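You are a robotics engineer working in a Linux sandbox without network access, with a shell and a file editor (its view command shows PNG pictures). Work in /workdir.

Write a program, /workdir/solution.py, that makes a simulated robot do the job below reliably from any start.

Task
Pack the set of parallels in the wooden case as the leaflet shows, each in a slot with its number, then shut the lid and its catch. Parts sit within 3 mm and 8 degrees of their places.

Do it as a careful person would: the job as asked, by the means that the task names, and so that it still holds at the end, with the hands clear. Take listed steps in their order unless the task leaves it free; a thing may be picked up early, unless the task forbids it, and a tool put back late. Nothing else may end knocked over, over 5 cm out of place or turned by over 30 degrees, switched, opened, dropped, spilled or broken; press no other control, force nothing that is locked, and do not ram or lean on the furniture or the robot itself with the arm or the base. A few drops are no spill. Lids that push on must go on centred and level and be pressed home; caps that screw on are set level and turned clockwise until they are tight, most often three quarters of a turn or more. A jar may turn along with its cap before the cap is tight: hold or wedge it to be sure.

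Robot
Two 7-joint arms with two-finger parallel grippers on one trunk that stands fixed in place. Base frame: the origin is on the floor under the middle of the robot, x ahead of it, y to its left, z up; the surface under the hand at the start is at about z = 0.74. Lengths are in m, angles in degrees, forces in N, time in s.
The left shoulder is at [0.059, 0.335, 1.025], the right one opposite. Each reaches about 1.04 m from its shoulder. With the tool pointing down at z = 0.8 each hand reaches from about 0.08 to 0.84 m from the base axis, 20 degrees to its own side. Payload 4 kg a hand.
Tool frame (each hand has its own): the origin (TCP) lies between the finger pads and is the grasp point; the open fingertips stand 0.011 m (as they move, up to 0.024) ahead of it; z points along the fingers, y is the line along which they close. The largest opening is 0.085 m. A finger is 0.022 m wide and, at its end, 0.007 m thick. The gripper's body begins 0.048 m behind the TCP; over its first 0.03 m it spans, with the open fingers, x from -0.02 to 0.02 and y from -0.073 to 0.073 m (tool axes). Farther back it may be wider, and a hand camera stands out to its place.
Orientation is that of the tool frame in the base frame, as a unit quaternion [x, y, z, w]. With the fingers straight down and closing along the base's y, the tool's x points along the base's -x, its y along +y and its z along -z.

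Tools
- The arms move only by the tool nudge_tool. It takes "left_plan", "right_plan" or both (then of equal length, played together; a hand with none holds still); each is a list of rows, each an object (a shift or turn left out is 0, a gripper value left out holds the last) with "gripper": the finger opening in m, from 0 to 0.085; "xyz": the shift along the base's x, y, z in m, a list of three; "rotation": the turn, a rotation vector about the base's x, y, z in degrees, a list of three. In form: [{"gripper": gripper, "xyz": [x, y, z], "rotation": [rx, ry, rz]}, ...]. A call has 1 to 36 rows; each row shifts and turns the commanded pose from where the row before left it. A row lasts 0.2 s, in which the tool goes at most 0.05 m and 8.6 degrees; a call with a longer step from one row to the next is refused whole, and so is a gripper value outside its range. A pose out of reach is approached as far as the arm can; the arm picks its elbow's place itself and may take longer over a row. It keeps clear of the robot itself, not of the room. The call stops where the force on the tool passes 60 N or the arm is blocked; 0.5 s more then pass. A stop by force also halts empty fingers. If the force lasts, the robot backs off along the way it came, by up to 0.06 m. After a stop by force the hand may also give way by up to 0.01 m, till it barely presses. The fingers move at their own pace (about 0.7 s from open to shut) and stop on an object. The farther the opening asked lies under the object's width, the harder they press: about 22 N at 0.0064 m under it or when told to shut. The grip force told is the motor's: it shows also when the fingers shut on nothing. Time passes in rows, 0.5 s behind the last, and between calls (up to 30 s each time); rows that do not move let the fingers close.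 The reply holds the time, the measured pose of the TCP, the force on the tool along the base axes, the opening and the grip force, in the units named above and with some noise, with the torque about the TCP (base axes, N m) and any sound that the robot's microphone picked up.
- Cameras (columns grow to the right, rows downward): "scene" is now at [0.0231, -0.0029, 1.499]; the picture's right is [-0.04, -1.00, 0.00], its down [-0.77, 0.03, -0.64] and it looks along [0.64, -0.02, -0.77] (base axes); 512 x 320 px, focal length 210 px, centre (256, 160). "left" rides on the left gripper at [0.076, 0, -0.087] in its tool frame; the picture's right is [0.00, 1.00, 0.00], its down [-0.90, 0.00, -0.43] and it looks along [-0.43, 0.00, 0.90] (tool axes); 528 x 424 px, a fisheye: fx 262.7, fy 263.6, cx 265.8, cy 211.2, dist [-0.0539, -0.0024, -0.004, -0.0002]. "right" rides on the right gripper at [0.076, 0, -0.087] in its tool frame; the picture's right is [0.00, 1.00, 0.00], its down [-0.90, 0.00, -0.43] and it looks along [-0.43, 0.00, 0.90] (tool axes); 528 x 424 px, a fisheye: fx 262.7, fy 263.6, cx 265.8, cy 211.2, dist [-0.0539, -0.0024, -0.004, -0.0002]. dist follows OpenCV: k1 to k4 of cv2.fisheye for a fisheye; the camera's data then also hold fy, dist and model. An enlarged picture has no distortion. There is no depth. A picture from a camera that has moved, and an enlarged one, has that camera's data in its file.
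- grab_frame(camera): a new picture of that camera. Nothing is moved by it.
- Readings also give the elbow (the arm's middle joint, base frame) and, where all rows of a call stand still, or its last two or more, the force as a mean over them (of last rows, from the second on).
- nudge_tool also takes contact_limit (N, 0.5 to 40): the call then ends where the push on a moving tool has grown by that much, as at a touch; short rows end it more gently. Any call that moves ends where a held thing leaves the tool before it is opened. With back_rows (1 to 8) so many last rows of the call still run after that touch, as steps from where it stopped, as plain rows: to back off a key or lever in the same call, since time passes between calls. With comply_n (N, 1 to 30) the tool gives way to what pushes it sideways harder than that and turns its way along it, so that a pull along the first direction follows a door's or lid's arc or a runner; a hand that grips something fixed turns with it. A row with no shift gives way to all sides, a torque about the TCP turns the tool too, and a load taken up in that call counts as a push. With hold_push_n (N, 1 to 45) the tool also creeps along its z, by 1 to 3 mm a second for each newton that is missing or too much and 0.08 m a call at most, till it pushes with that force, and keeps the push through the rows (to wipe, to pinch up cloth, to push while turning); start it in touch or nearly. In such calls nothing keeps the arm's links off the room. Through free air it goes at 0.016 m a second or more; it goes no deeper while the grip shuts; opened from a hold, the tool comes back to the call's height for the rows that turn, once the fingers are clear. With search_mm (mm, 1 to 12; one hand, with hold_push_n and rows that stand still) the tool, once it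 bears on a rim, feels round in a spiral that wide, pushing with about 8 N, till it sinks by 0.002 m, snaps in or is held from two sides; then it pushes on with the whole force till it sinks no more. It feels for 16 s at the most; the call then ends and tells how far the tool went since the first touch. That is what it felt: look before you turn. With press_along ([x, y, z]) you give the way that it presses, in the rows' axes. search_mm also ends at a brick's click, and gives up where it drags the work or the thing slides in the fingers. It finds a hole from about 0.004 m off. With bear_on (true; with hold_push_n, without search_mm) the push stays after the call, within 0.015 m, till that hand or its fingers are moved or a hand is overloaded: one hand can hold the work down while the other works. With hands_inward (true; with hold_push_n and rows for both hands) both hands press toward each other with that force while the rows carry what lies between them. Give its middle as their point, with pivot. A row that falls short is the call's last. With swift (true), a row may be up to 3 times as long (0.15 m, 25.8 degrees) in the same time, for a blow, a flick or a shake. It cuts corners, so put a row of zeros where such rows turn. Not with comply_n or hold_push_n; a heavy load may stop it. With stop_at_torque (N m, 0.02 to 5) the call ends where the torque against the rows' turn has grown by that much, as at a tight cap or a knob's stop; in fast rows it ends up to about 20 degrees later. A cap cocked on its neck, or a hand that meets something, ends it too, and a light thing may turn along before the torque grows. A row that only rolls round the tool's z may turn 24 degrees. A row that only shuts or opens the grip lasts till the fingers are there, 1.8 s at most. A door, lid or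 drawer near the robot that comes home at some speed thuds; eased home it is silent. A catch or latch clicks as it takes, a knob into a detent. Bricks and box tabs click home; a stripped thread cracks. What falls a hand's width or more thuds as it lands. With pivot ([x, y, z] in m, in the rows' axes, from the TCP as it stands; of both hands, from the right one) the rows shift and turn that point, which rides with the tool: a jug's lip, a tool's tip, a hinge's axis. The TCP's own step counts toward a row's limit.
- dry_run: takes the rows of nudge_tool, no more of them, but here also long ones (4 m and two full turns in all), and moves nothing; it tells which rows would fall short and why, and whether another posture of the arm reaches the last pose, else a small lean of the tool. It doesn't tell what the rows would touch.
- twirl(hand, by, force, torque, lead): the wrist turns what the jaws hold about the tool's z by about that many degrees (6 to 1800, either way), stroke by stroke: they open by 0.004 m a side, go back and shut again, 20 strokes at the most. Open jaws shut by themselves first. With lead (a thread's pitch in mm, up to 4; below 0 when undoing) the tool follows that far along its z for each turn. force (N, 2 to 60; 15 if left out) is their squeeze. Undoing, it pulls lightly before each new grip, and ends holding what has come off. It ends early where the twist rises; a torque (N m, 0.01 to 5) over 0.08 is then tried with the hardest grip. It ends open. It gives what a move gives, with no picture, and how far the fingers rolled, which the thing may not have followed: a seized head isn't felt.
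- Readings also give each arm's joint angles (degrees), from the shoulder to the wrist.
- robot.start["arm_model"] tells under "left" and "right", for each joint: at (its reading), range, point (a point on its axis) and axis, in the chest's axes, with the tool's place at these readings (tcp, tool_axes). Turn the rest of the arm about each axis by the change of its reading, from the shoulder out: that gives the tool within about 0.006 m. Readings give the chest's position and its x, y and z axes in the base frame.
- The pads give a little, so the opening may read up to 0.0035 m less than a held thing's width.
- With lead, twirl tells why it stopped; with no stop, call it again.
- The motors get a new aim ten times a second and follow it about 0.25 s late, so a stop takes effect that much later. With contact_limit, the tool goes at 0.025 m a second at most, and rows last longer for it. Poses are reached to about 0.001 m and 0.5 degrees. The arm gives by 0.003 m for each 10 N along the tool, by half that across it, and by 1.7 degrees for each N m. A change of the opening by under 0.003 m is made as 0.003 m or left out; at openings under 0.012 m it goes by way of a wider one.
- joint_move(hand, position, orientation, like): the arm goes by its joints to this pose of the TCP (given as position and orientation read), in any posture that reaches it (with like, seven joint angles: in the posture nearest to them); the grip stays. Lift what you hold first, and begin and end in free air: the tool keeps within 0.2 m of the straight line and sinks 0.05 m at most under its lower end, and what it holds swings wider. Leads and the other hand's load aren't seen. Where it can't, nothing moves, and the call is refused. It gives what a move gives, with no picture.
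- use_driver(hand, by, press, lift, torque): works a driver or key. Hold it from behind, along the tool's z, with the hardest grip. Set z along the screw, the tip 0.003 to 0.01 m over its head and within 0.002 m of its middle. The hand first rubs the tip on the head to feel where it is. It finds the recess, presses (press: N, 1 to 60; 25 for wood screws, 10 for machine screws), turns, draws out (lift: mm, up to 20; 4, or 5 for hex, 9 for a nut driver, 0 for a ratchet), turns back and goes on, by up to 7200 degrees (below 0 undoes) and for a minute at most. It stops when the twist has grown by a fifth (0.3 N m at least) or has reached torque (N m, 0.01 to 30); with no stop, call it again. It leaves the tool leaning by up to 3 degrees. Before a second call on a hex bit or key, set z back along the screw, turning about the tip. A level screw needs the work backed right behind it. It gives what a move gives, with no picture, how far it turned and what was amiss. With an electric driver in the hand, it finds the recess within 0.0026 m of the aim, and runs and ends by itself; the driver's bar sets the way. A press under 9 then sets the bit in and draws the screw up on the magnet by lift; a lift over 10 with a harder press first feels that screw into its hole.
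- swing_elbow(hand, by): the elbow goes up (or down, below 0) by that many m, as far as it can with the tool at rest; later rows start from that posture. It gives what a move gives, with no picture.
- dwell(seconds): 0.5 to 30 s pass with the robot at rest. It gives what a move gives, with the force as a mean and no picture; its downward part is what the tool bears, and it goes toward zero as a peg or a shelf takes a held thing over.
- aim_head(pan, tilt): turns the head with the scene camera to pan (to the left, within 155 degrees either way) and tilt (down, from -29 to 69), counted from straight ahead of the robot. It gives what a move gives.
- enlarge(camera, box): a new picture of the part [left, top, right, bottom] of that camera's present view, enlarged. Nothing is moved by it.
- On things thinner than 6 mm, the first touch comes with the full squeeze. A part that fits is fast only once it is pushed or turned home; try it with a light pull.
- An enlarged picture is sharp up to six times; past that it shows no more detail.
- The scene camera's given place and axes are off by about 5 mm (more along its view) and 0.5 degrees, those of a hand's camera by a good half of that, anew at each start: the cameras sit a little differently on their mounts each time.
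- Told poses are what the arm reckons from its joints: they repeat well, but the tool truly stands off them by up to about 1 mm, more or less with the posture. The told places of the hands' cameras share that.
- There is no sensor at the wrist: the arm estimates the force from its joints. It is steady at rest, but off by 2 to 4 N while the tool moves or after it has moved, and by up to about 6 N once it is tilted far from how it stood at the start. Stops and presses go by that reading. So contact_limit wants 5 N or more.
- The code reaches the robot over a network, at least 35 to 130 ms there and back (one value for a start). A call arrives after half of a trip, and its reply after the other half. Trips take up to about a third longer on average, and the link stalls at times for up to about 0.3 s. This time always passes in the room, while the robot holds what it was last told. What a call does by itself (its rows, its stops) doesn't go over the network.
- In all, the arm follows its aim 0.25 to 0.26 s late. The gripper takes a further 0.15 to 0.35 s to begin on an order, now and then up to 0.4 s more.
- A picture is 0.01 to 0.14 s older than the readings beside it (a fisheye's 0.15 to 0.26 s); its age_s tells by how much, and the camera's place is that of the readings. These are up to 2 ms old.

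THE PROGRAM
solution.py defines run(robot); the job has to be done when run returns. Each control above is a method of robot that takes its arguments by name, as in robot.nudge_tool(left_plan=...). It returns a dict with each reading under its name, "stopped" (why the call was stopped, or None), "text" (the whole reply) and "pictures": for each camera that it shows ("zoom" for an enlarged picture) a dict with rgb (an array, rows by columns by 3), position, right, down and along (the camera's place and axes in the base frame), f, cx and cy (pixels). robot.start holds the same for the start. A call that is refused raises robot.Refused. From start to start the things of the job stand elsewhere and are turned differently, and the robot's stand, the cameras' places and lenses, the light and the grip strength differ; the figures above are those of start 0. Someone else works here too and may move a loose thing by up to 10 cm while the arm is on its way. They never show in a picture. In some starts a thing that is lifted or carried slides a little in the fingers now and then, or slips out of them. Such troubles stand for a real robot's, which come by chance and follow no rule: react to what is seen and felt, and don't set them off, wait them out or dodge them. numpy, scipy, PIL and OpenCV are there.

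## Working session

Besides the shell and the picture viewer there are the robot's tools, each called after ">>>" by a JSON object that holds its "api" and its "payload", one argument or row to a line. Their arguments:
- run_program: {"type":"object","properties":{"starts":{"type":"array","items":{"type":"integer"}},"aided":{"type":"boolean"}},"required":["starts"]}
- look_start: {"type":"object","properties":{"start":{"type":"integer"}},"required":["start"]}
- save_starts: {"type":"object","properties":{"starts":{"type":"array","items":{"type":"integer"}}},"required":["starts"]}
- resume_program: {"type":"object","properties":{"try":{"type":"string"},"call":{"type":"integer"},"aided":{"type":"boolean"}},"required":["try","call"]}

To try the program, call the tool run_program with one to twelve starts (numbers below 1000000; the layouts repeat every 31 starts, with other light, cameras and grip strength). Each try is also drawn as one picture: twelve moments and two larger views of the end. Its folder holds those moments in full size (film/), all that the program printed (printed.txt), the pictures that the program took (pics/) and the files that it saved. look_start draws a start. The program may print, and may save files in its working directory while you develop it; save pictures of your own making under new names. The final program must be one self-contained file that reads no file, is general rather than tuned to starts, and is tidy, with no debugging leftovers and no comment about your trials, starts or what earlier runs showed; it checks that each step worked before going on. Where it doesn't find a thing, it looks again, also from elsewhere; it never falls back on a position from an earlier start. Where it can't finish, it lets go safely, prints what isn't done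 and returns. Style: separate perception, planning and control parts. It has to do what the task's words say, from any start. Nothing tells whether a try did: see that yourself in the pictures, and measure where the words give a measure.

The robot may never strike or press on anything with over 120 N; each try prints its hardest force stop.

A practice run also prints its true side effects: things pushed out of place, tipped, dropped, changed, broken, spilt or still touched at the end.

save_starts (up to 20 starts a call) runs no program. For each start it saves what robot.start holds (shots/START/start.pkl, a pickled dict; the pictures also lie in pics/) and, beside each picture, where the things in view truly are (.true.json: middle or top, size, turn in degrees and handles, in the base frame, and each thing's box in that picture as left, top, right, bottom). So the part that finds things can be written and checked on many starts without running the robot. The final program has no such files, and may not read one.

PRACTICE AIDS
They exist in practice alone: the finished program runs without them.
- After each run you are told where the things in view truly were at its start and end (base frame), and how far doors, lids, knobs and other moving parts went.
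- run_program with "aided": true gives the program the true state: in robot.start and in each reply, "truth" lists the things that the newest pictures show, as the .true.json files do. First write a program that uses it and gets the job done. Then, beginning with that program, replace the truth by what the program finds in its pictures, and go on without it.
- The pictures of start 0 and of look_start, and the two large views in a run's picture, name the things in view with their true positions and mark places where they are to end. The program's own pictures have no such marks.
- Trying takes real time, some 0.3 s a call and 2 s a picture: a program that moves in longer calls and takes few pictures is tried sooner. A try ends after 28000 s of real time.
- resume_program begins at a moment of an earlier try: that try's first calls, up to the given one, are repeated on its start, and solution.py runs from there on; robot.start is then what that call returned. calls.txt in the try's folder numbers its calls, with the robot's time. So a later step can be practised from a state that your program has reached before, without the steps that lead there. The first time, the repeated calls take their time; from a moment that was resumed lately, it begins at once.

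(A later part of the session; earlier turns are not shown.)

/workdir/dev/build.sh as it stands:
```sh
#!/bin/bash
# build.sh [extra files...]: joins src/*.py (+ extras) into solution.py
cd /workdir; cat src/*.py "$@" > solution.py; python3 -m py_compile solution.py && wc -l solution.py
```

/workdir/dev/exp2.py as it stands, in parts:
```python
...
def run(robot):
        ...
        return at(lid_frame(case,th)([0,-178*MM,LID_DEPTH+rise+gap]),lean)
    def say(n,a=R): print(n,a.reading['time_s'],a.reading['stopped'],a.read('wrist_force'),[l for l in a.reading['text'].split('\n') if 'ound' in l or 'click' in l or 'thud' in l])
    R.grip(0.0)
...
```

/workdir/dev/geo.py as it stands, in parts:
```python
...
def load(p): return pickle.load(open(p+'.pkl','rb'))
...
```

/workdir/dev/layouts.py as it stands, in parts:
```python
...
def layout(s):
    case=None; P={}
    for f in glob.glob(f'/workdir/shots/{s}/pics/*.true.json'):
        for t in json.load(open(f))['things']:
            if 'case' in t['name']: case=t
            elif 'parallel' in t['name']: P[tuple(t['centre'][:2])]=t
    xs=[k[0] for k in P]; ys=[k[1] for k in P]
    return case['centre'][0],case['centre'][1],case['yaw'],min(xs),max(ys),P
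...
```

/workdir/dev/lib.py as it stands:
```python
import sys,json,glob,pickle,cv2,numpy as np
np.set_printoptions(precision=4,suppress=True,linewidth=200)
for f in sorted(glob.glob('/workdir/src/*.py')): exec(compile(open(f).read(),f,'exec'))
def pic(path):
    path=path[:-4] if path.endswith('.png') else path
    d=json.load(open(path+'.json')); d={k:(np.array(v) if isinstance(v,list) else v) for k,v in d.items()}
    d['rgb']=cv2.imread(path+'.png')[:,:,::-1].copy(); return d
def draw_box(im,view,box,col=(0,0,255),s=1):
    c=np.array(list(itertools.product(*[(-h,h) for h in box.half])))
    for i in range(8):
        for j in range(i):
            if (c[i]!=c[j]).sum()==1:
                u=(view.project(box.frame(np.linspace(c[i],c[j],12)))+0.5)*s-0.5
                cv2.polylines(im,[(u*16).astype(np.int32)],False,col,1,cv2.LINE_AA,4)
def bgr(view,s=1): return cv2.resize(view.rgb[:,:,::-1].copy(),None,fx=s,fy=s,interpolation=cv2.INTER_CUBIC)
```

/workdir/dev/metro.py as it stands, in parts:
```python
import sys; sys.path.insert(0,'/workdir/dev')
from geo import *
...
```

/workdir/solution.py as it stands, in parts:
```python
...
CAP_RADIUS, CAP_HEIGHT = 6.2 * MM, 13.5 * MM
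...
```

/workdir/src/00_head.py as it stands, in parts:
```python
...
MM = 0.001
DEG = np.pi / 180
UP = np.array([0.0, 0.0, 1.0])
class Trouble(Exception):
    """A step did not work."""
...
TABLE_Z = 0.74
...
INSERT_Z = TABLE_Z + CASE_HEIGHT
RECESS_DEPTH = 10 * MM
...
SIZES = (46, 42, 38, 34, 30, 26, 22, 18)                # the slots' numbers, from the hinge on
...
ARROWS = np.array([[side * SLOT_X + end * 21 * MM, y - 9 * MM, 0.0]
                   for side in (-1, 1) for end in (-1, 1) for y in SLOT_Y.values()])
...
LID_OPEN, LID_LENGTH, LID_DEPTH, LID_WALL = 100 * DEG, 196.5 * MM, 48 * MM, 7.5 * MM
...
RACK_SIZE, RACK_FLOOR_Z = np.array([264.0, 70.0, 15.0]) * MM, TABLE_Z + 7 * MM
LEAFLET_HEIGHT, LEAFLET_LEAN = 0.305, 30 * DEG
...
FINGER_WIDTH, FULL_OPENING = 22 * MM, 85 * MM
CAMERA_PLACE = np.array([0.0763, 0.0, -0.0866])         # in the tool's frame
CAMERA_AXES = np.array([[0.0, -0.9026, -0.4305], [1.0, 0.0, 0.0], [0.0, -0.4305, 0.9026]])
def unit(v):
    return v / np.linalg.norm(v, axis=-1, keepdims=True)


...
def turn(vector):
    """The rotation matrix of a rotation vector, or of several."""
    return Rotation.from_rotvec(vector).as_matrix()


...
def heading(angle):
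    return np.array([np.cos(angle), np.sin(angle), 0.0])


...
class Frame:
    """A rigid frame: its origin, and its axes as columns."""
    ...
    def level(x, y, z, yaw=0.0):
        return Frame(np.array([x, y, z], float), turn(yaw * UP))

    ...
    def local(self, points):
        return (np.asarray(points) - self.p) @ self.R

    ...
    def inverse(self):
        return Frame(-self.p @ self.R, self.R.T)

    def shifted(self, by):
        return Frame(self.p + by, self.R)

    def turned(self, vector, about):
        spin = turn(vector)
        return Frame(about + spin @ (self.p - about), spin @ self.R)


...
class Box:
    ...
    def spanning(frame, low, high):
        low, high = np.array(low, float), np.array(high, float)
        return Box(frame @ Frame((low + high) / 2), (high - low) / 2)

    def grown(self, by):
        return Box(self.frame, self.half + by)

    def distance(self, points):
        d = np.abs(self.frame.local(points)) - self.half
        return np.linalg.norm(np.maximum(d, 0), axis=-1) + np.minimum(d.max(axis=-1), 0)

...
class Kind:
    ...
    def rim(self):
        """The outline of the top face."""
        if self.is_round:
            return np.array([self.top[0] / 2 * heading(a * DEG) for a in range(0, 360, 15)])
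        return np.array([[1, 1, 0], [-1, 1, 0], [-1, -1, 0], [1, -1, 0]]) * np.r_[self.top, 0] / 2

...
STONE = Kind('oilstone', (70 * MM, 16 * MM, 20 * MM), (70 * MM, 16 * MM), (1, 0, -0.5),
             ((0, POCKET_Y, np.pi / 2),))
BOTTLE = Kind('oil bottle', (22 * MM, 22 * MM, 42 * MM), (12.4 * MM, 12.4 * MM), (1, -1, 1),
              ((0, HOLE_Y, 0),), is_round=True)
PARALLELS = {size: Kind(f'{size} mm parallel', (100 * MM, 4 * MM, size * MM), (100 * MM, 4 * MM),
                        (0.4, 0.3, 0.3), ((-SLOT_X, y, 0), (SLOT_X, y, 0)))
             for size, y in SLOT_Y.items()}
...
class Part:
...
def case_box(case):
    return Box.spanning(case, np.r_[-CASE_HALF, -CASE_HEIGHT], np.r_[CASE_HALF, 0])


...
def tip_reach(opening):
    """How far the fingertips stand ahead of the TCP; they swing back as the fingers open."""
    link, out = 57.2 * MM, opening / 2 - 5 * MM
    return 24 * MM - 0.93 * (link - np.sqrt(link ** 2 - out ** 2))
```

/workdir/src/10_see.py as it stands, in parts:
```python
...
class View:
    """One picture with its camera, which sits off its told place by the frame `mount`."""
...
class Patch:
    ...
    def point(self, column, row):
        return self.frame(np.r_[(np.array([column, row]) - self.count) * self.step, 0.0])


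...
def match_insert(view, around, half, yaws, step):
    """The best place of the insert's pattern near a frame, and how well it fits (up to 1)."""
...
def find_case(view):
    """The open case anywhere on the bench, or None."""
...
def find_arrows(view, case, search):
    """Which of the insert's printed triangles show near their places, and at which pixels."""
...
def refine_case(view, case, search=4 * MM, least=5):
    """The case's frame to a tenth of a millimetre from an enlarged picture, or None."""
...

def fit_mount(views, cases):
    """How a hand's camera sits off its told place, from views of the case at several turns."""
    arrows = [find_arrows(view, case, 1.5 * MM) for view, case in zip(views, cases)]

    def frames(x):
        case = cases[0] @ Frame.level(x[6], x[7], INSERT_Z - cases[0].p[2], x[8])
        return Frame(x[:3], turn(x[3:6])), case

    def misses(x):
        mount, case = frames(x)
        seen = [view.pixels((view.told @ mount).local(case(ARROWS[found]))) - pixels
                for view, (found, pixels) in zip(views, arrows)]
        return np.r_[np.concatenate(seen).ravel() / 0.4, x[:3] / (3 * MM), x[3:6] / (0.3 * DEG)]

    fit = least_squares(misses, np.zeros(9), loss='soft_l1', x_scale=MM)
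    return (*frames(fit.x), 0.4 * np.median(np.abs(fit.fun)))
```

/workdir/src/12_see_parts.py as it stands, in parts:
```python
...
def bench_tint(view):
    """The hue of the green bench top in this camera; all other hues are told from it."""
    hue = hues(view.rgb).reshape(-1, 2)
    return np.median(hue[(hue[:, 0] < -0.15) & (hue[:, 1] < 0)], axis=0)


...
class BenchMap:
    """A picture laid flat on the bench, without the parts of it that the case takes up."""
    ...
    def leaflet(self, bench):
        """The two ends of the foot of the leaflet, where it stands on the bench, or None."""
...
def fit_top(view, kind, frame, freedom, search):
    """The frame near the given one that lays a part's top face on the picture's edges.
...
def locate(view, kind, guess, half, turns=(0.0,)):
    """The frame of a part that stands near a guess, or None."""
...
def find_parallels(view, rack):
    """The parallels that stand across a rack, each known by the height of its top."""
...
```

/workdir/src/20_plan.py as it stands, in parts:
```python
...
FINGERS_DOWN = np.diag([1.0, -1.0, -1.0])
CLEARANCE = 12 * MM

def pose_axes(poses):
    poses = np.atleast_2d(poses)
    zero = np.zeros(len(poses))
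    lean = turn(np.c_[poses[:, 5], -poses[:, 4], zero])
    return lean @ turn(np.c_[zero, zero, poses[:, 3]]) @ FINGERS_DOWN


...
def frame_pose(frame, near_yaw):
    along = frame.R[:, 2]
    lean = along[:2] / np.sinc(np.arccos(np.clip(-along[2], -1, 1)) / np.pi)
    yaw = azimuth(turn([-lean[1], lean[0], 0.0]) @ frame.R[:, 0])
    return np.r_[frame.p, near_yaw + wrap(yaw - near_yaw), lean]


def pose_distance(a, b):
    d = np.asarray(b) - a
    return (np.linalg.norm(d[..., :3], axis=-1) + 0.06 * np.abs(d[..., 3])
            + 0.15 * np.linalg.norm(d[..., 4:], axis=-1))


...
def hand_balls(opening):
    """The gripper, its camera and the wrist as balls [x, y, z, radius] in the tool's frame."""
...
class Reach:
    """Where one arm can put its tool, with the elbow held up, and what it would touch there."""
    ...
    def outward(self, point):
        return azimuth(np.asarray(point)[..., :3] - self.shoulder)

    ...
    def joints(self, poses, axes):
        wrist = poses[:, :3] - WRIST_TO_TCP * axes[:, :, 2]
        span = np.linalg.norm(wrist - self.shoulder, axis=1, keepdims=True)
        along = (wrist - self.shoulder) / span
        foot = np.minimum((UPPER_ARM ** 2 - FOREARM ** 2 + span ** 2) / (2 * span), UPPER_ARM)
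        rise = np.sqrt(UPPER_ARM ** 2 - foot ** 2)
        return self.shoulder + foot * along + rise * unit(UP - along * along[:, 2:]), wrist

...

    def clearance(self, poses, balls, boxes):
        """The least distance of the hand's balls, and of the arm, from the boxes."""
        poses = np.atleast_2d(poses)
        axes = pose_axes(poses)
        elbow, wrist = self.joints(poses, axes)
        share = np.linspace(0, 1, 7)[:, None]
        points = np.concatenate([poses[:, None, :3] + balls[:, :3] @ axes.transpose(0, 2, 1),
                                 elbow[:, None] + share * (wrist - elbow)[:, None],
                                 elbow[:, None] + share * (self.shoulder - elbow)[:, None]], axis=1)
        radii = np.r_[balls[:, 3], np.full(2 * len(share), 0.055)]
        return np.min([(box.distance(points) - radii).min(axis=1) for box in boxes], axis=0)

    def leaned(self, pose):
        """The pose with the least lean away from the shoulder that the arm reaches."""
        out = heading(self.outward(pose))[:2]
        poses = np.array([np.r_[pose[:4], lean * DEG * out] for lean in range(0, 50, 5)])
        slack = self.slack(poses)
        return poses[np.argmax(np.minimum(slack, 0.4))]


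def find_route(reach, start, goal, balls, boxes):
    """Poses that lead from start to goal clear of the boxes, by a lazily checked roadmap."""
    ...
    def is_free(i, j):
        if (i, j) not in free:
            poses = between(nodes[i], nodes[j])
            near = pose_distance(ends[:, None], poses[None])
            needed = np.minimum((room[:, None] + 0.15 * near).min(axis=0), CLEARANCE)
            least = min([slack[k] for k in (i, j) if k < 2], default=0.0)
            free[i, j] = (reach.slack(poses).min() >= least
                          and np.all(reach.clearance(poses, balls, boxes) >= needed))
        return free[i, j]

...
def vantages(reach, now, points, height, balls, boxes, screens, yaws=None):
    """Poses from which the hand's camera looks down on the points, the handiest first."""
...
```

```bash
cd /workdir && python3 - <<'E'
p='/workdir/src/20_plan.py'; s=open(p).read()
s=s.replace("CLEARANCE = 12 * MM","CLEARANCE = 20 * MM")
old=s[s.index("    def clearance(self"):s.index("    def leaned(self")]
new='''    def clearance(self, poses, balls, boxes):
        """The least distance of the hand's balls, and of the arm, from the boxes (to 40 mm)."""
        poses = np.atleast_2d(poses)
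        axes = pose_axes(poses)
        elbow, wrist = self.joints(poses, axes)
        share = np.linspace(0, 1, 7)[:, None]
        hand = poses[:, None, :3] + balls[:, :3] @ axes.transpose(0, 2, 1)
        arm = np.concatenate([elbow[:, None] + share * (end - elbow)[:, None]
                              for end in (wrist, self.shoulder)], axis=1)
        least = np.full(len(poses), 40 * MM)
        for points, radii in ((hand, balls[:, 3]), (arm, np.full(arm.shape[1], 55 * MM))):
            middles = points.mean(axis=0)
            sizes = np.linalg.norm(points - middles, axis=-1).max(axis=0) + radii
            for box in boxes:
                near = box.distance(middles) < sizes + 40 * MM
                if near.any():
                    gaps = box.distance(points[:, near]) - radii[near]
                    least = np.minimum(least, gaps.min(axis=1))
        return least

'''
s=s.replace(old,new)
s=s.replace("(room[:, None] + 0.15 * near)","(room[:, None] + 0.12 * near)")
open(p,'w').write(s)

p='/workdir/src/10_see.py'; s=open(p).read()
old=s[s.index("def fit_mount("):]
new='''def fit_mount(views, cases):
    """How a hand's camera sits off its told place, from views of the case at several turns."""
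    arrows = [find_arrows(view, case, 1.5 * MM) for view, case in zip(views, cases)]
    doubt = np.concatenate([[3 * MM] * 3, [0.3 * DEG] * 3, [0.1] * 3,
                            np.tile([0.5 * MM] * 3 + [0.08 * DEG] * 3, len(views))])

    def frames(x):
        x = x * doubt
        case = cases[0] @ Frame.level(x[6], x[7], INSERT_Z - cases[0].p[2], x[8])
        strays = [Frame(stray[:3], turn(stray[3:])) for stray in x[9:].reshape(-1, 6)]
        return Frame(x[:3], turn(x[3:6])), case, strays

    def misses(x):
        mount, case, strays = frames(x)
        seen = [view.pixels((view.told @ stray @ mount).local(case(ARROWS[found]))) - pixels
                for view, stray, (found, pixels) in zip(views, strays, arrows)]
        return np.r_[np.concatenate(seen).ravel() / 0.3, x]

    return frames(least_squares(misses, np.zeros(len(doubt))).x)[:2]


'''
s=s.replace(old,new)
open(p,'w').write(s)
E
cat > src/22_plan_moves.py <<'E'
# ---- what stands on the bench ---------------------------------------------------------
@dataclass
class Bench:
    top: Box
    fixtures: list
    case: Frame
    parts: list = field(default_factory=list)
    lid: float = LID_OPEN

    def place_case(self, case):
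        self.case = case
        for part in self.parts:
            if part.seat is not None:
                part.frame = case @ part.kind.seat(part.seat)

    def with_case_at(self, case):
        bench = replace(self, parts=[replace(part) for part in self.parts])
        bench.place_case(case)
        return bench

    def loose(self, *kinds):
        return [part for part in self.parts if part.seat is None and (not kinds or part.kind in kinds)]

    def free_seats(self, kind):
        return sorted(set(range(len(kind.seats))) - {p.seat for p in self.parts if p.kind is kind})

    def lid_boxes(self):
        return [box.grown(3 * MM) for box in lid_boxes(self.case, self.lid)]

    def boxes(self, without=None, lid=True):
        """Everything that a hand must keep clear of."""
        (x, y, _), edge = self.top.frame.p, self.top.half[1] + 40 * MM
        floor = Frame.level(x, y, TABLE_Z)
        around = [Box.spanning(floor, [-self.top.half[0], -1, -0.2], [1, 1, 0]),
                  Box.spanning(floor, [-self.top.half[0], edge, 0], [1, 1, 0.08]),
                  Box.spanning(floor, [-self.top.half[0], -1, 0], [1, -edge, 0.08])]
        return (around + self.fixtures + [case_box(self.case)] + (self.lid_boxes() if lid else [])
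                + [part.box() for part in self.parts if part is not without])


def rack_box(rack):
    return Box(rack.shifted(-RACK_SIZE[2] / 2 * UP), RACK_SIZE / 2)


def leaflet_box(low, high):
    """The leaflet, which leans back from its foot, with the stand behind it."""
    foot = Frame(np.array([low[0], low[1], TABLE_Z]), turn([0.0, LEAFLET_LEAN, 0.0]))
    return Box.spanning(foot, [-6 * MM, -15 * MM, 0], [0.17, high[1] - low[1] + 0.15, LEAFLET_HEIGHT])


# ---- taking and placing ---------------------------------------------------------------
HOVER, DOOR = 18 * MM, 55 * MM      # how far over its seat a part is looked at, and comes in


@dataclass
class Grip:
    tool: Frame                     # in the part's frame
    width: float
    cost: float

    @property
    def wide(self):
        return min(self.width + 13 * MM, FULL_OPENING)

    @property
    def loose(self):
        return self.width + 6 * MM


@dataclass
class Move:
    reach: Reach
    part: Part
    grip: Grip
    start: Frame                    # the part's frame, turned the way in which it is gripped
    goal: Frame
    seat: int
    cost: float


def grips(kind):
    """Ways to pinch a part from above, the tool leaning in the plane of its pads."""
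    sides = [(0.0, kind.top[1])] + ([(np.pi / 2, kind.top[0])] if kind is STONE else [])
    for (yaw, width), lean in itertools.product(sides, np.arange(-20, 41, 10) * DEG):
        axes = turn(yaw * UP) @ turn([0.0, -lean, 0.0]) @ FINGERS_DOWN
        corner = FINGER_WIDTH / 2 * abs(np.sin(lean))
        depth = min(12 * MM + corner, CAP_HEIGHT - 2 * MM if kind.is_round
                    else kind.height - RECESS_DEPTH - 1.5 * MM)
        tcp = (corner - depth) * UP - tip_reach(width) * axes[:, 2]
        yield Grip(Frame(tcp, axes), width, (lean / (30 * DEG)) ** 2 * (1 if lean > 0 else 3) + yaw / 4)


def like_frames(kind, frame):
    """The frames in which a part looks just as it does in this one."""
    return [frame @ Frame.level(0, 0, 0, a * DEG) for a in range(0, 360, 30 if kind.is_round else 180)]


def rate(reach, tools, shifts, balls, boxes):
    """A cost for each tool frame; infinite where the arm can't make all the shifts from it."""
    poses = np.array([reach.pose(tool) for tool in tools])
    paths = poses[:, None] + np.c_[shifts, np.zeros((len(shifts), 3))]
    slack = reach.slack(paths.reshape(-1, 6)).reshape(len(tools), -1).min(axis=1)
    costs, usable = np.full(len(tools), np.inf), np.flatnonzero(slack > -0.1)
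    if len(usable):
        room = np.min([reach.clearance(poses, balls, boxes) for poses in paths[usable].swapaxes(0, 1)], 0)
        cost = 0.5 * np.exp(-slack[usable] / 0.4) + np.exp(-np.maximum(room, 0) / (4 * MM))
        wound = np.abs(poses[usable, 3] - reach.outward(poses[usable]))
        costs[usable] = np.where(room > 0, cost + 0.04 * wound, np.inf)
    return costs


def best_turns(reach, kind, frame, some_grips, opening, shifts, boxes):
    """For each grip the cheapest of a frame's likes, as (cost, frame)."""
    frames, best = like_frames(kind, frame), []
    for _, group in itertools.groupby(some_grips, key=lambda grip: grip.width):
        group = list(group)
        tools = [like @ grip.tool for grip in group for like in frames]
        costs = rate(reach, tools, shifts, hand_balls(opening(group[0])), boxes).reshape(len(group), -1)
        best += [(row.min(), frames[row.argmin()]) for row in costs]
    return best


def takings(reach, bench, part, some_grips):
    shifts = np.outer([0, 15 * MM, 30 * MM], UP)
    return best_turns(reach, part.kind, part.frame, some_grips, lambda grip: grip.wide, shifts,
                      bench.boxes(without=part))


def door_shift(case, goal):
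    """From a seat to where the hand is free to rise, out from under the open lid."""
    return case.R @ np.array([0.0, min(0.0, 48 * MM - case.local(goal.p)[1]), DOOR])


def placings(reach, bench, part, goal, some_grips):
    door = door_shift(bench.case, goal) if case_box(bench.case).distance(goal.p) < 0.04 else DOOR * UP
    shifts = np.array([0 * UP, HOVER * UP, (HOVER * UP + door) / 2, door])
    return best_turns(reach, part.kind, goal, some_grips, lambda grip: grip.loose, shifts,
                      bench.boxes(without=part))


def moves_between(reach, bench, parts, goals):
    """The best move of one arm for each of some like parts to each goal: {seat: frame}."""
    all_grips = list(grips(parts[0].kind))
    ends = {seat: placings(reach, bench, parts[0], goal, all_grips) for seat, goal in goals.items()}
    for part in parts:
        starts = takings(reach, bench, part, all_grips)
        far = abs(part.frame.p[1] - reach.shoulder[1])
        for seat, end in ends.items():
            move = min((Move(reach, part, grip, start, goal, seat, grip.cost + take + place + far)
                        for grip, (take, start), (place, goal) in zip(all_grips, starts, end)),
                       key=lambda move: move.cost)
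            if np.isfinite(move.cost):
                yield move


def plan_moves(reaches, bench, kind):
    """The cheapest moves that bring the loose parts of a kind into its free seats."""
    parts = bench.loose(kind)
    goals = {seat: bench.case @ kind.seat(seat) for seat in bench.free_seats(kind)}
    if not parts:
        return []
    moves = [move for reach in reaches for move in moves_between(reach, bench, parts, goals)]
    for count in range(min(len(parts), len(goals)), 0, -1):
        sets = [some for some in itertools.combinations(moves, count)
                if len({move.part for move in some}) == len({move.seat for move in some}) == count]
        if sets:
            return list(min(sets, key=lambda some: sum(move.cost for move in some)))
    return []


def plan_relay(reaches, bench, part):
    """A move to a free place on the bench, for a part that can't go straight into the case."""
    boxes = bench.boxes(without=part)[1:]
    spots = [np.array([x, y, TABLE_Z + part.kind.height])
             for x in np.arange(0.42, 0.7, 0.04) for y in np.arange(-0.4, 0.41, 0.04)]
    spots = [p for p in spots if bench.top.distance(p) < -55 * MM
             and min(box.distance(p) for box in boxes) > 65 * MM]
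    spots.sort(key=lambda p: np.linalg.norm(p - part.frame.p) + 2 * abs(p[0] - 0.5))
    for spot, yaw in itertools.product(spots[:8], (0, np.pi / 2)):
        goal = Frame.level(*spot, yaw)
        later = replace(bench, parts=[Part(p.kind, goal) if p is part else p for p in bench.parts])
        moves = [move for reach in reaches for move in moves_between(reach, bench, [part], {None: goal})]
        if moves and plan_moves(reaches, later, part.kind):
            return min(moves, key=lambda move: move.cost)
    return None


E
cat > src/30_arm.py <<'E'
# ======================================================================================
# Control
# ======================================================================================
class Arm:
    """One arm with its gripper and camera."""

    def __init__(self, robot, hand):
        self.robot, self.hand, self.reading = robot, hand, robot.start
        model = robot.start['arm_model'][hand]
        chest = Frame(np.array(robot.start['chest position']), np.array(robot.start['chest axes']).T)
        self.reach = Reach(chest(model['point'][1]))
        self.side = np.sign(self.reach.shoulder[1])
        self.roll_sign = np.sign(np.dot(model['axis'][6], model['tool_axes'][2]))
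        self.wide = View(robot.start['pictures'][hand])
        self.mount, self.tint = Frame(np.zeros(3)), bench_tint(self.wide)
        self.load = None                # a box in the tool's frame
        self.opening = float(self.read('grip_width'))
        self.aim = self.measured_pose()

    def read(self, name):
        return np.array(self.reading[f'{self.hand}_{name}'])

    @property
    def tool(self):
        return Frame(self.read('position'), Rotation.from_quat(self.read('orientation')).as_matrix())

    def measured_pose(self):
        roll = self.roll_sign * self.read('joint angles')[6] * DEG
        return frame_pose(self.tool, self.reach.outward(self.tool.p) - roll)

    def balls(self):
        points = np.zeros((0, 3)) if self.load is None else self.load.points(15 * MM)
        return np.vstack([hand_balls(self.opening), np.c_[points, np.zeros(len(points))]])

    def play(self, poses, opening=None, **options):
        """Runs one row for each pose; tells whether it got to the end without a stop."""
        for first in range(0, len(poses), 36):
            part = np.vstack([self.aim, poses[first:first + 36]])
            axes = Rotation.from_matrix(pose_axes(part))
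            turns = (axes[1:] * axes[:-1].inv()).as_rotvec(degrees=True)
            rows = [{'xyz': shift.tolist(), 'rotation': spin.tolist()}
                    for shift, spin in zip(np.diff(part[:, :3], axis=0), turns)]
            if opening is not None and first == 0:
                self.opening = rows[0]['gripper'] = float(opening)
            self.reading = self.robot.nudge_tool(**{f'{self.hand}_plan': rows}, **options)
            self.aim = part[-1]
            if self.reading['stopped'] or 'out of reach' in self.reading['text']:
                self.aim = frame_pose(self.tool, self.measured_pose()[3])
                return False
        return True

    def rows_through(self, poses, speed):
        """Row poses along straight lines through the poses, eased at every corner."""
        rows, start = [], self.aim
        for goal in poses:
            d = goal - start
            count = max(np.linalg.norm(d[:3]) / (0.2 * speed),
                        (abs(d[3]) + np.linalg.norm(d[4:])) / (8 * DEG))
            count = int(np.ceil(count)) + 1
            pace = np.minimum(np.minimum(np.arange(count), np.arange(count)[::-1]) + 1, 2.0)
            rows.extend(start + np.cumsum(pace)[:, None] / pace.sum() * d)
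            start = goal
        return rows

    def follow(self, poses, speed=0.2, opening=None, rest=0, **options):
        rows = self.rows_through(poses, speed)
        return self.play(np.array(rows + rows[-1:] * rest), opening, **options)

    def steer(self, frames, speed=0.05, **options):
        """Takes the tool through nearby frames, making up for how far it lags behind its aim."""
        lag = self.aim - frame_pose(self.tool, self.aim[3])
        return self.follow([frame_pose(f, self.aim[3]) + lag for f in frames], speed, **options)

    def shift(self, by, speed=0.08, **options):
        return self.follow([self.aim + np.r_[by, 0, 0, 0]], speed, **options)

    def travel(self, goal, boxes, opening=None, rest=0):
        """Goes to a pose through free air."""
        self.raise_elbow()
        balls = self.balls() if opening is None else np.vstack([self.balls(), hand_balls(opening)])
        route = find_route(self.reach, self.aim, goal, balls, boxes)
        if not self.follow(route, 0.2, opening, rest):
            raise Trouble(f'the {self.hand} arm was stopped on its way: {self.reading["stopped"]}')
        self.raise_elbow()

    def raise_elbow(self):
        poses = self.aim[None]
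        sag = self.reach.joints(poses, pose_axes(poses))[0][0, 2] - self.read('elbow')[2]
        if sag > 0.03:
            self.reading = self.robot.swing_elbow(hand=self.hand, by=float(sag))

    def grip(self, opening):
        """Sets the fingers' opening, and tells where they came to rest."""
        self.play(np.array([self.aim] * 2), opening)
        self.opening = max(opening, float(self.read('grip_width')))
        return float(self.read('grip_width'))

    def view(self, picture):
        return View(picture, self.mount, self.tint)

    def look(self):
        return self.view(self.robot.grab_frame(camera=self.hand)['pictures'][self.hand])

    def zoom(self, points):
        """An enlarged picture of the points."""
        camera = self.tool @ Frame(CAMERA_PLACE, CAMERA_AXES) @ self.mount
        pixels = self.wide.pixels(camera.local(points))
        size = np.array(self.wide.rgb.shape[1::-1])
        low, high = np.clip(pixels.min(axis=0), 0, size), np.clip(pixels.max(axis=0), 0, size)
        half = np.clip((high - low).max() / 2 + 4, 30, size.min() / 2 - 1)
        middle = np.clip((low + high) / 2, half, size - half)
        box = [int(v) for v in np.r_[middle - half, middle + half]]
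        return self.view(self.robot.enlarge(camera=self.hand, box=box)['pictures']['zoom'])


E
cat > src/40_survey.py <<'E'
class Scout:
    """Moves the hands' cameras about to find out where things are."""

    def __init__(self, robot):
        self.arms = [Arm(robot, 'left'), Arm(robot, 'right')]
        self.reaches = [arm.reach for arm in self.arms]
        self.bench, self.racks, self.busy = None, [], None

    # ---- sharing the room ----
    def overlook(self, arm, x, y, lean=20 * DEG, height=0.45):
        """The pose that puts a hand's camera high over a place of the bench."""
        eye = np.array([x, y, TABLE_Z + height])
        pose = np.r_[eye, 0.0, lean * heading(arm.reach.outward(eye))[:2]]
        pose[:3] -= pose_axes(pose)[0] @ CAMERA_PLACE
        return pose

    def rest_pose(self, arm):
        return np.array([0.42, 0.48 * arm.side, TABLE_Z + 0.33, 0.0, 0.0, 0.0])

    def use(self, arm):
        """Takes the other arm out of the way."""
        for other in self.arms:
            if other is not arm and pose_distance(other.aim, self.rest_pose(other)) > 0.02:
                other.travel(self.rest_pose(other), self.bench.boxes())
        return arm

    def arm_of(self, reach):
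        return self.use(self.arms[self.reaches.index(reach)])

    def nearest_arms(self, point):
        return sorted(self.arms, key=lambda arm: abs(point[1] - arm.reach.shoulder[1]))

    def close_views(self, arm, points, height, yaws=None):
        """Enlarged pictures of the points, each from another side than the last."""
        boxes, tried = self.bench.boxes(), []
        for pose in vantages(arm.reach, arm.aim, points, height, arm.balls(), boxes,
                             self.bench.lid_boxes(), yaws):
            if all(pose_distance(pose, other) > 0.07 for other in tried):
                tried.append(pose)
                self.use(arm).travel(pose, boxes, rest=2)
                yield arm.zoom(points)
            if len(tried) == 3:
                return

    # ---- the first look round ----
    def survey(self):
        views = [(arm, arm.wide.picture) for arm in self.arms]
        for arm in self.arms:
            high = np.r_[arm.aim[:2], TABLE_Z + 0.36, arm.aim[3:]]
            arm.follow([high, self.overlook(arm, 0.65, 0.33 * arm.side)], rest=1)
            views.append((arm, arm.look().picture))
        left = self.arms[0]
        for x, y in ((0.68, 0.03), (0.76, 0.1), (0.6, 0.0)):
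            left.follow([self.overlook(left, x, y)], rest=1)
            views.append((left, left.look().picture))
            case = find_case(left.view(views[-1][1]))
            if case is not None:
                break
        else:
            raise Trouble('the case was not found')
        maps = [BenchMap(arm.view(picture), case) for arm, picture in views]
        self.lay_out(maps, case)
        for arm in self.arms:
            self.calibrate(arm)
        for rack in self.racks:
            self.read_rack(rack)

    def lay_out(self, maps, case):
        """Sets up the bench from wide pictures."""
        green = np.vstack([m.top() for m in maps[2:]])
        low, high = np.percentile(green, [0.2, 99.8], axis=0)
        top = Box.spanning(Frame(np.zeros(3)), np.r_[low, 0], np.r_[high, 2])
        feet = [foot for foot in (m.leaflet(top) for m in maps[2:]) if foot is not None]
        for _, rack in sorted((found for m in maps for found in m.racks()), key=lambda f: -f[0]):
            if all(np.linalg.norm(rack.p - other.p) > 0.1 for other in self.racks):
                self.racks.append(rack)
        fixtures = [rack_box(rack) for rack in self.racks]
        if feet:
            fixtures.append(leaflet_box(*max(feet, key=lambda f: f[1][1] - f[0][1])))
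        self.bench = Bench(top, fixtures, case)
        for kind, find in ((STONE, BenchMap.stones), (BOTTLE, BenchMap.bottles)):
            found = [found for m in maps for found in find(m)]
            if found:
                self.bench.parts.append(Part(kind, max(found, key=lambda f: f[0])[1]))
        print('LAY', low, high, [r.p for r in self.racks], feet, [(p.kind.name, p.frame.p) for p in self.bench.parts])

    def calibrate(self, arm):
        """Finds how a hand's camera sits on its mount, by the case as seen from two sides."""
        out, views, cases = arm.reach.outward(self.bench.case.p), [], []
        for side in (1, -1):
            points = self.bench.case(1.15 * ARROWS[[0, 7, 24, 31]])
            for view in self.close_views(arm, points, 0.2, out + side * np.arange(70, 111, 20) * DEG):
                _, case = match_insert(view, self.bench.case, 0.15, np.arange(-2, 2.1, 1) * DEG, MM)
                case = refine_case(view, case, least=10)
                if case is not None:
                    views.append(view)
                    cases.append(case)
                    break
            else:
                raise Trouble('the case could not be seen closely')
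        arm.mount, case = fit_mount(views, cases)
        self.bench.place_case(case)
        print('CAL', arm.hand, arm.mount.p / MM, Rotation.from_matrix(arm.mount.R).as_rotvec(degrees=True), case.p, case.yaw / DEG)

    def read_rack(self, rack):
        """Notes the parallels that stand in a rack."""
        arm, best = self.nearest_arms(rack.p)[0], []
        points = Box(rack.shifted(20 * MM * UP), np.array([0.13, 0.055, 0.0])).points()
        for view in self.close_views(arm, points, 0.24):
            best = max(best, find_parallels(view, rack), key=len)
            if len(best) == len(SIZES):
                break
        self.bench.parts += best
        print('RACK', [(p.kind.name[:2], p.frame.p.round(4).tolist()) for p in best])


E
cat > src/50_pack.py <<'E'
def way_in(kind, goal, lead):
    """The frames by which a part enters its seat: one bottom corner first, then level."""
    length = kind.size[0]
    corner = np.array([lead * length / 2, 0.0, -kind.height])

    def stage(inset, depth, tilt):
        tilted = Frame(np.zeros(3)).turned([0.0, lead * tilt, 0.0], corner)
        return goal @ tilted.shifted([-lead * inset, 0.0, RECESS_DEPTH - depth])

    if kind.is_round:
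        return [stage(0, -2 * MM, 0), stage(0, 3 * MM, 0)]
    tilt = 6 * MM / length
    return [stage(2.5 * MM, -2.5 * MM, tilt), stage(2.5 * MM, 3 * MM, tilt),
            stage(-0.5 * MM, 3 * MM, tilt), stage(-0.5 * MM, 3 * MM, 0)]


def show(frame):
    return np.r_[frame.p / MM, Rotation.from_matrix(frame.R).as_rotvec(degrees=True)].round(2).tolist()


class Packer(Scout):
    def take(self, arm, move):
        part, grip, kind = move.part, move.grip, move.part.kind
        above = (move.start @ grip.tool).shifted(27 * MM * UP)
        arm.travel(arm.reach.pose(above), self.bench.boxes(), grip.wide, rest=2)
        view = arm.zoom(move.start(kind.rim() + 12 * MM * unit(kind.rim())))
        frame = locate(view, kind, move.start, 10 * MM, np.arange(-6, 7, 3) * DEG if kind is STONE else [0.0])
        if frame is None:
            raise Trouble(f'the {kind.name} is not where it was')
        print('TAKE', kind.name, arm.hand, show(move.start.inverse() @ frame), 'cost', round(move.cost, 2))
        part.frame = Frame.level(*frame.p[:2], move.start.p[2], frame.yaw)
        tool = part.frame @ grip.tool
        if not arm.steer([tool.shifted(18 * MM * UP), tool], contact_limit=12, rest=1):
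            raise Trouble(f'the fingers met something at the {kind.name}')
        held = arm.tool.inverse() @ part.frame
        width = arm.grip(0.0)
        print(' grip', width, arm.read('wrist_force'), show(held.inverse() @ grip.tool.inverse()))
        if not -4 * MM < width - grip.width < 2 * MM or width < 1 * MM:
            raise Trouble(f'the {kind.name} is not in the fingers')
        held = grip.tool.inverse().shifted(held.p * [1, 0, 1] - grip.tool.inverse().p * [1, 0, 1])
        arm.load = kind.box(held)
        arm.shift(27 * MM * UP)
        return held

    def watch(self, arm, kind, held, goal):
        """Measures the case and the held part in one picture."""
        case = self.bench.case
        near = ARROWS[np.argsort(np.linalg.norm(case(ARROWS) - goal.p, axis=1))[:8]]
        view = arm.zoom(np.vstack([case(near + 8 * MM * unit(near - near.mean(axis=0))),
                                   (arm.tool @ held)(1.15 * kind.rim())]))
        seen = refine_case(view, case)
        freedom = np.array([3 * MM, 1.5 * MM, 1.5 * MM, 0.05 * DEG, 1 * DEG, 0.7 * DEG])
        frame, share = fit_top(view, kind, arm.tool @ held, freedom, 3 * MM)
        print(' watch', None if seen is None else show(case.inverse() @ seen), show((arm.tool @ held).inverse() @ frame), round(share, 2))
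        if seen is None:
            raise Trouble('the case is not where it was')
        return seen, arm.tool.inverse() @ frame

    def put(self, arm, move, held):
        part, kind, bench = move.part, move.part.kind, self.bench
        seat = bench.case.inverse() @ move.goal
        door = move.goal.shifted(door_shift(bench.case, move.goal))
        arm.travel(arm.reach.pose(door @ held.inverse()), bench.boxes(without=part), rest=1)
        arm.look()
        arm.steer([move.goal.shifted(HOVER * UP) @ held.inverse()], rest=2, contact_limit=12)
        case, held = self.watch(arm, kind, held, move.goal)
        bench.place_case(case)
        goal = case @ seat
        stages = [stage @ held.inverse() for stage in way_in(kind, goal, 1)]
        for k, stage in enumerate(stages):
            ok = arm.steer([stage], 0.02, rest=1, contact_limit=10)
            print('  stage', k, ok, show(held.inverse() @ stage.inverse() @ arm.tool @ held), arm.read('wrist_force'))
        ok = arm.steer([goal.shifted(-3.5 * MM * UP) @ held.inverse()], 0.02, rest=1, contact_limit=8)
        print(' seat', ok, show(goal.inverse() @ arm.tool @ held), arm.read('wrist_force'))
        arm.grip(move.grip.loose)
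        arm.load, part.seat = None, move.seat
        bench.place_case(case)
        arm.shift(HOVER * UP, rest=2)
        case, lies = self.watch(arm, kind, arm.tool.inverse() @ goal, goal)
        print(' lies', show((case @ seat).inverse() @ arm.tool @ lies), arm.reading['time_s'])
        arm.shift(door_shift(bench.case, goal) - HOVER * UP)

    def pack(self, kind):
        while self.bench.loose(kind):
            moves = plan_moves(self.reaches, self.bench, kind)
            if not moves:
                raise Trouble(f'the {kind.name} is out of reach')
            move = max(moves, key=lambda move: self.arms[self.reaches.index(move.reach)] is self.busy)
            self.busy = self.arm_of(move.reach)
            self.put(self.busy, move, self.take(self.busy, move))


E
cat > dev/exp3.py <<'E'
def run(robot):
    np.set_printoptions(precision=4, suppress=True, linewidth=200)
    job = Packer(robot)
    try:
        job.survey()
        for kind in (BOTTLE, STONE, *PARALLELS.values()):
            job.pack(kind)
    except Trouble as e:
        print('TROUBLE', e)
E
cat > dev/sim.py <<'E'
# offline planning on the known layouts
exec(open('/workdir/dev/lib.py').read())
sys.path.insert(0,'/workdir/dev'); from layouts import layout
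import time
REACHES=[Reach([0.059,0.335,1.025]),Reach([0.059,-0.335,1.025])]
def bench_of(s):
    cx,cy,yaw,x0,yl,_=layout(s)
    case=Frame.level(cx,cy,INSERT_Z,yaw*DEG)@Frame(np.array([0,0.003,0]))
    top=Box.spanning(Frame(np.zeros(3)),[x0-0.09,yl-0.70,0],[x0+0.51,yl+0.26,2])
    racks=[Frame.level(x0+0.112,y,TABLE_Z+0.015) for y in (yl,yl-0.54)]
    b=Bench(top,[rack_box(r) for r in racks]+[leaflet_box([x0+0.295,yl-0.085],[0,yl+0.26])],case)
    for y,order in ((yl,(26,18,38,22,34,46,30,42)),(yl-0.54,(22,30,18,42,26,38,46,34))):
        for k,size in enumerate(order): b.parts.append(Part(PARALLELS[size],Frame.level(x0+0.032*k,y,RACK_FLOOR_Z+size*MM,np.pi/2)))
    return b
E
cat > /tmp/t.py <<'E'
exec(open('/workdir/dev/sim.py').read())
for s in range(31):
    b=bench_of(s); t=time.time(); out=[]
    for size,kind in PARALLELS.items():
        ms=plan_moves(REACHES,b,kind)
        out.append(' '.join('LR'[REACHES.index(m.reach)]+f'{np.degrees(np.arcsin(m.grip.tool.R[0,2])):.0f}' for m in ms) if len(ms)==2 else 'XXX')
        for m in ms: m.part.seat=m.seat
        b.place_case(b.case)
    print(s,layout(s)[:3],' | '.join(out),round(time.time()-t,1))
E
python3 /tmp/t.py
```

```text
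0 (0.636, 0.026, -177.0) L10 R10 | L10 R0 | L10 R0 | L0 R10 | L10 R0 | L10 R0 | L10 R0 | L10 R10 0.4
1 (0.679, -0.017, 82.0) L10 R10 | L0 R0 | L0 R0 | L0 R0 | L0 R0 | L10 R0 | L30 R10 | XXX 0.4
2 (0.676, 0.027, 79.0) L10 R10 | L0 R0 | L0 R0 | L0 R0 | L0 R0 | L0 R0 | L20 R10 | XXX 0.4
3 (0.68, 0.015, 36.0) L0 R10 | L0 R0 | L10 R0 | L10 R0 | L-10 R20 | L0 R20 | L10 R20 | L20 R20 0.4
4 (0.733, -0.041, 87.0) L10 R10 | L10 R0 | L10 R0 | L20 R0 | L20 R10 | R40 R20 | XXX | XXX 0.3
5 (0.692, 0.086, 178.0) L20 R10 | L20 R0 | L20 R0 | L10 R10 | L10 R10 | L10 R10 | L10 R10 | L10 R20 0.4
6 (0.669, -0.057, -2.0) L20 R10 | L0 R20 | L0 R10 | L0 R10 | L0 R10 | L0 R10 | L10 R10 | L10 R10 0.4
7 (0.62, 0.006, -12.0) L10 R10 | L10 R0 | L0 R10 | L10 R0 | L0 R10 | L0 R0 | L0 R0 | L0 R10 0.4
8 (0.722, -0.113, 150.0) L10 R-10 | L10 R10 | L10 R-10 | L10 R-10 | L10 R20 | L10 R20 | L10 R20 | L10 R30 0.4
9 (0.62, 0.036, -172.0) L10 R10 | L10 R0 | L0 R10 | L10 R0 | L0 R0 | L0 R0 | L0 R0 | L10 R10 0.4
10 (0.684, -0.003, 165.0) L20 R0 | L0 R20 | L20 R0 | L20 R-10 | L20 R0 | L20 R0 | L20 R10 | L20 R10 0.4
11 (0.616, 0.033, 170.0) L10 R-10 | L0 R-10 | L0 R-10 | L0 R-10 | L10 R0 | L0 R-10 | L10 R0 | L10 R-10 0.4
12 (0.597, -0.014, -7.0) L10 R10 | L10 R0 | L10 R0 | L10 R0 | L0 R0 | L0 R0 | L0 R0 | L10 R10 0.4
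13 (0.664, 0.036, 176.0) L10 R10 | L0 R10 | L0 R10 | L10 R0 | L10 R0 | L10 R0 | L10 R0 | L10 R10 0.4
14 (0.636, -0.011, 103.0) L10 R10 | L0 R0 | L0 R0 | L0 R0 | L0 R0 | L0 R0 | L0 R0 | L10 R20 0.4
15 (0.609, 0.131, 93.0) L10 R10 | L0 R0 | L0 R0 | L0 R0 | L0 R0 | L0 R10 | L0 R10 | L10 R20 0.4
16 (0.629, -0.021, -25.0) L10 R10 | L10 R0 | L10 R0 | L0 R10 | L0 R0 | L0 R0 | L0 R0 | L10 R10 0.4
17 (0.704, 0.065, 28.0) L10 R10 | L-10 R10 | L10 R0 | L10 R0 | L20 R0 | L20 R0 | L30 R0 | L10 R30 0.4
18 (0.638, -0.013, 179.0) L10 R10 | L0 R10 | L0 R10 | L0 R10 | L0 R10 | L10 R0 | L10 R0 | L10 R10 0.8
19 (0.774, -0.021, 102.0) L10 R20 | L10 R20 | XXX | XXX | XXX | XXX | XXX | XXX 0.5
20 (0.68, 0.027, 178.0) L10 R20 | L0 R20 | L0 R20 | L20 R0 | L10 R0 | L10 R0 | L10 R10 | L10 R10 0.5
21 (0.578, 0.048, 175.0) L10 R10 | L0 R0 | L0 R0 | L0 R0 | L0 R0 | L0 R0 | L0 R0 | L10 R10 0.4
22 (0.694, -0.005, 87.0) L10 R10 | L0 R0 | L0 R0 | L0 R0 | L10 R0 | L10 R10 | L20 R10 | XXX 0.4
23 (0.602, -0.006, 27.0) L0 R10 | L0 R0 | L0 R0 | L0 R0 | L0 R0 | L0 R10 | L0 R10 | L10 R10 0.4
24 (0.692, -0.035, -22.0) L20 R10 | L20 R10 | L20 R0 | L0 R20 | L0 R10 | L0 R10 | L0 R10 | L10 R10 0.4
25 (0.778, -0.002, 127.0) XXX | L30 L20 | XXX | XXX | L10 L30 | XXX | L20 L40 | L40 L20 0.3
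26 (0.495, -0.036, 89.0) L10 R10 | L0 R0 | L0 R0 | L0 R0 | L0 R0 | L0 R0 | L0 R10 | L10 R10 0.5
27 (0.653, 0.096, 160.0) L10 R0 | L10 R0 | L10 R0 | L10 R0 | L10 R10 | L10 R10 | L0 L10 | L10 L10 1.1
28 (0.577, -0.047, -8.0) L0 R10 | L0 R0 | L-10 R0 | L0 R0 | L0 R0 | L-10 R0 | L0 R0 | L-10 R10 0.8
29 (0.667, -0.006, 126.0) L10 R0 | L0 R-10 | L0 R-10 | L0 R0 | L0 R10 | L0 R-20 | L0 L20 | XXX 0.4
30 (0.663, -0.046, 81.0) L10 R10 | L0 R0 | L0 R0 | L0 R0 | L0 R0 | L10 R0 | L20 R0 | R20 R10 0.4
```

```bash
cd /workdir && dev/build.sh dev/exp3.py
```

```text
1291 solution.py
```

>>> {"api": "run_program", "payload": {
  "starts": [28]
}}

```text
start 28: the program crashed; ended at 52 s after 21 calls; force stops 0; side effects: none; picture: runs/009_start28/film.png
truly, at the start (base frame, m): wooden case middle [0.577, -0.047, 0.754], turned -8.0 degrees; steel parallel middle [0.486, 0.195, 0.76], turned -90.0 degrees; steel parallel middle [0.518, 0.195, 0.756], turned -90.0 degrees; steel parallel middle [0.55, 0.195, 0.766], turned -90.0 degrees; steel parallel middle [0.582, 0.195, 0.758], turned -90.0 degrees; steel parallel middle [0.614, 0.195, 0.764], turned -90.0 degrees; steel parallel middle [0.646, 0.195, 0.77], turned -90.0 degrees; steel parallel middle [0.678, 0.195, 0.762], turned -90.0 degrees; steel parallel middle [0.71, 0.195, 0.768], turned -90.0 degrees; steel parallel middle [0.486, -0.345, 0.758], turned -90.0 degrees; steel parallel middle [0.518, -0.345, 0.762], turned -90.0 degrees; steel parallel middle [0.55, -0.345, 0.756], turned -90.0 degrees; steel parallel middle [0.582, -0.345, 0.768], turned -90.0 degrees; steel parallel middle [0.614, -0.345, 0.76], turned -90.0 degrees; steel parallel middle [0.646, -0.345, 0.766], turned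 -90.0 degrees; steel parallel middle [0.678, -0.345, 0.77], turned -90.0 degrees
truly, at the end (base frame, m): wooden case middle [0.577, -0.047, 0.754], turned -8.0 degrees; steel parallel middle [0.486, 0.195, 0.76], turned -90.0 degrees; steel parallel middle [0.518, 0.195, 0.756], turned -90.0 degrees; steel parallel middle [0.55, 0.195, 0.766], turned -90.0 degrees; steel parallel middle [0.582, 0.195, 0.758], turned -90.0 degrees; steel parallel middle [0.614, 0.195, 0.764], turned -90.0 degrees; steel parallel middle [0.646, 0.195, 0.77], turned -90.0 degrees; steel parallel middle [0.678, 0.195, 0.762], turned -90.0 degrees; steel parallel middle [0.71, 0.195, 0.768], turned -90.0 degrees; steel parallel middle [0.486, -0.345, 0.758], turned -90.0 degrees; steel parallel middle [0.518, -0.345, 0.762], turned -90.0 degrees; steel parallel middle [0.55, -0.345, 0.756], turned -90.0 degrees; steel parallel middle [0.582, -0.345, 0.768], turned -90.0 degrees; steel parallel middle [0.614, -0.345, 0.76], turned -90.0 degrees; steel parallel middle [0.646, -0.345, 0.766], turned -90.0 degrees; steel parallel middle [0.678, -0.345, 0.77], turned -90.0 degrees
LAY [ 0.4045 -0.507 ] [0.9865 0.432 ] [array([ 0.5961, -0.3423,  0.755 ]), array([0.5997, 0.1959, 0.755 ])] [(array([0.793 , 0.0885, 0.74  ]), array([0.8215, 0.4305, 0.74  ])), (array([0.7885, 0.123 , 0.74  ]), array([0.8185, 0.3975, 0.74  ])), (array([0.7915, 0.108 , 0.74  ]), array([0.8215, 0.4305, 0.74  ]))] [('oilstone', array([ 0.499 , -0.2307,  0.76  ])), ('oil bottle', array([0.4149, 0.1525, 0.782 ]))]
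CAL left [ 0.281   1.8636 -2.2999] [ 0.0746 -0.2202 -0.1019] [ 0.5767 -0.0466  0.768 ] -7.669965855075323
CAL right [ 0.6501 -1.8347 -2.4069] [0.1551 0.1292 0.0619] [ 0.5774 -0.0451  0.768 ] -7.826259673098602
RACK [('30', [0.5177, -0.3445, 0.777]), ('38', [0.6457, -0.3447, 0.785]), ('26', [0.6137, -0.3446, 0.773]), ('34', [0.7096, -0.3447, 0.781]), ('18', [0.5497, -0.3446, 0.765]), ('46', [0.6777, -0.3447, 0.793]), ('22', [0.4858, -0.3444, 0.769]), ('42', [0.5817, -0.3446, 0.789])]
RACK [('34', [0.6131, 0.1937, 0.781]), ('30', [0.6773, 0.1937, 0.777]), ('42', [0.7094, 0.1937, 0.789]), ('38', [0.549, 0.1936, 0.785]), ('46', [0.6453, 0.1937, 0.793]), ('22', [0.5812, 0.1936, 0.769]), ('26', [0.4848, 0.1936, 0.773]), ('18', [0.517, 0.1936, 0.765])]
Traceback (most recent call last):
  File "solution.py", line 1289, in run
    job.pack(kind)
    ~~~~~~~~^^^^^^
  File "solution.py", line 1275, in pack
    moves = plan_moves(self.reaches, self.bench, kind)
  File "solution.py", line 934, in plan_moves
    moves = [move for reach in reaches for move in moves_between(reach, bench, parts, goals)]
                                                   ~~~~~~~~~~~~~^^^^^^^^^^^^^^^^^^^^^^^^^^^^
  File "solution.py", line 915, in moves_between
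    all_grips = list(grips(parts[0].kind))
  File "solution.py", line 859, in grips
    depth = min(12 * MM + corner, CAP_HEIGHT - 2 * MM if kind.is_round
                                  ^^^^^^^^^^
NameError: name 'CAP_HEIGHT' is not defined. Did you mean: 'CASE_HEIGHT'?
```

```bash
cd /workdir && sed -i 's/^LEAFLET_HEIGHT, LEAFLET_LEAN = .*/&\nCAP_HEIGHT = 13.5 * MM                                  # the oil bottle'"'"'s/' src/00_head.py && cat > dev/names.py <<'E'
import ast,builtins,re,sys
src=open('/workdir/solution.py').read(); t=ast.parse(src)
d=set(dir(builtins)); used=[]
for n in ast.walk(t):
    if isinstance(n,ast.Name): (used.append(n) if isinstance(n.ctx,ast.Load) else d.add(n.id))
    elif isinstance(n,(ast.FunctionDef,ast.ClassDef)): d.add(n.name)
    elif isinstance(n,ast.arg): d.add(n.arg)
    elif isinstance(n,ast.alias): d.add((n.asname or n.name).split('.')[0])
    elif isinstance(n,ast.ExceptHandler) and n.name: d.add(n.name)
for n in used:
    if n.id not in d: print('UNDEFINED',n.id,n.lineno)
defs={n.name for n in ast.walk(t) if isinstance(n,(ast.FunctionDef,ast.ClassDef))}
attrs={n.attr for n in ast.walk(t) if isinstance(n,ast.Attribute) and isinstance(n.ctx,ast.Store)}|{n.target.id for n in ast.walk(t) if isinstance(n,ast.AnnAssign)}|d
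for n in ast.walk(t):
    if isinstance(n,ast.Attribute) and isinstance(n.value,ast.Name) and n.value.id in('self','arm','bench','move','grip','part','kind') and n.attr not in defs|attrs: print('ATTR?',n.value.id,n.attr,n.lineno)
if len(sys.argv)>1:
    for name in sorted(defs|{x for x in d if x.isupper()}):
        if len(re.findall(r'\b'+name+r'\b',src))<2: print('unused',name)
E
echo 'python3 dev/names.py' >> dev/build.sh; dev/build.sh dev/exp3.py
```

```text
1292 solution.py
ATTR? arm shape 672
```

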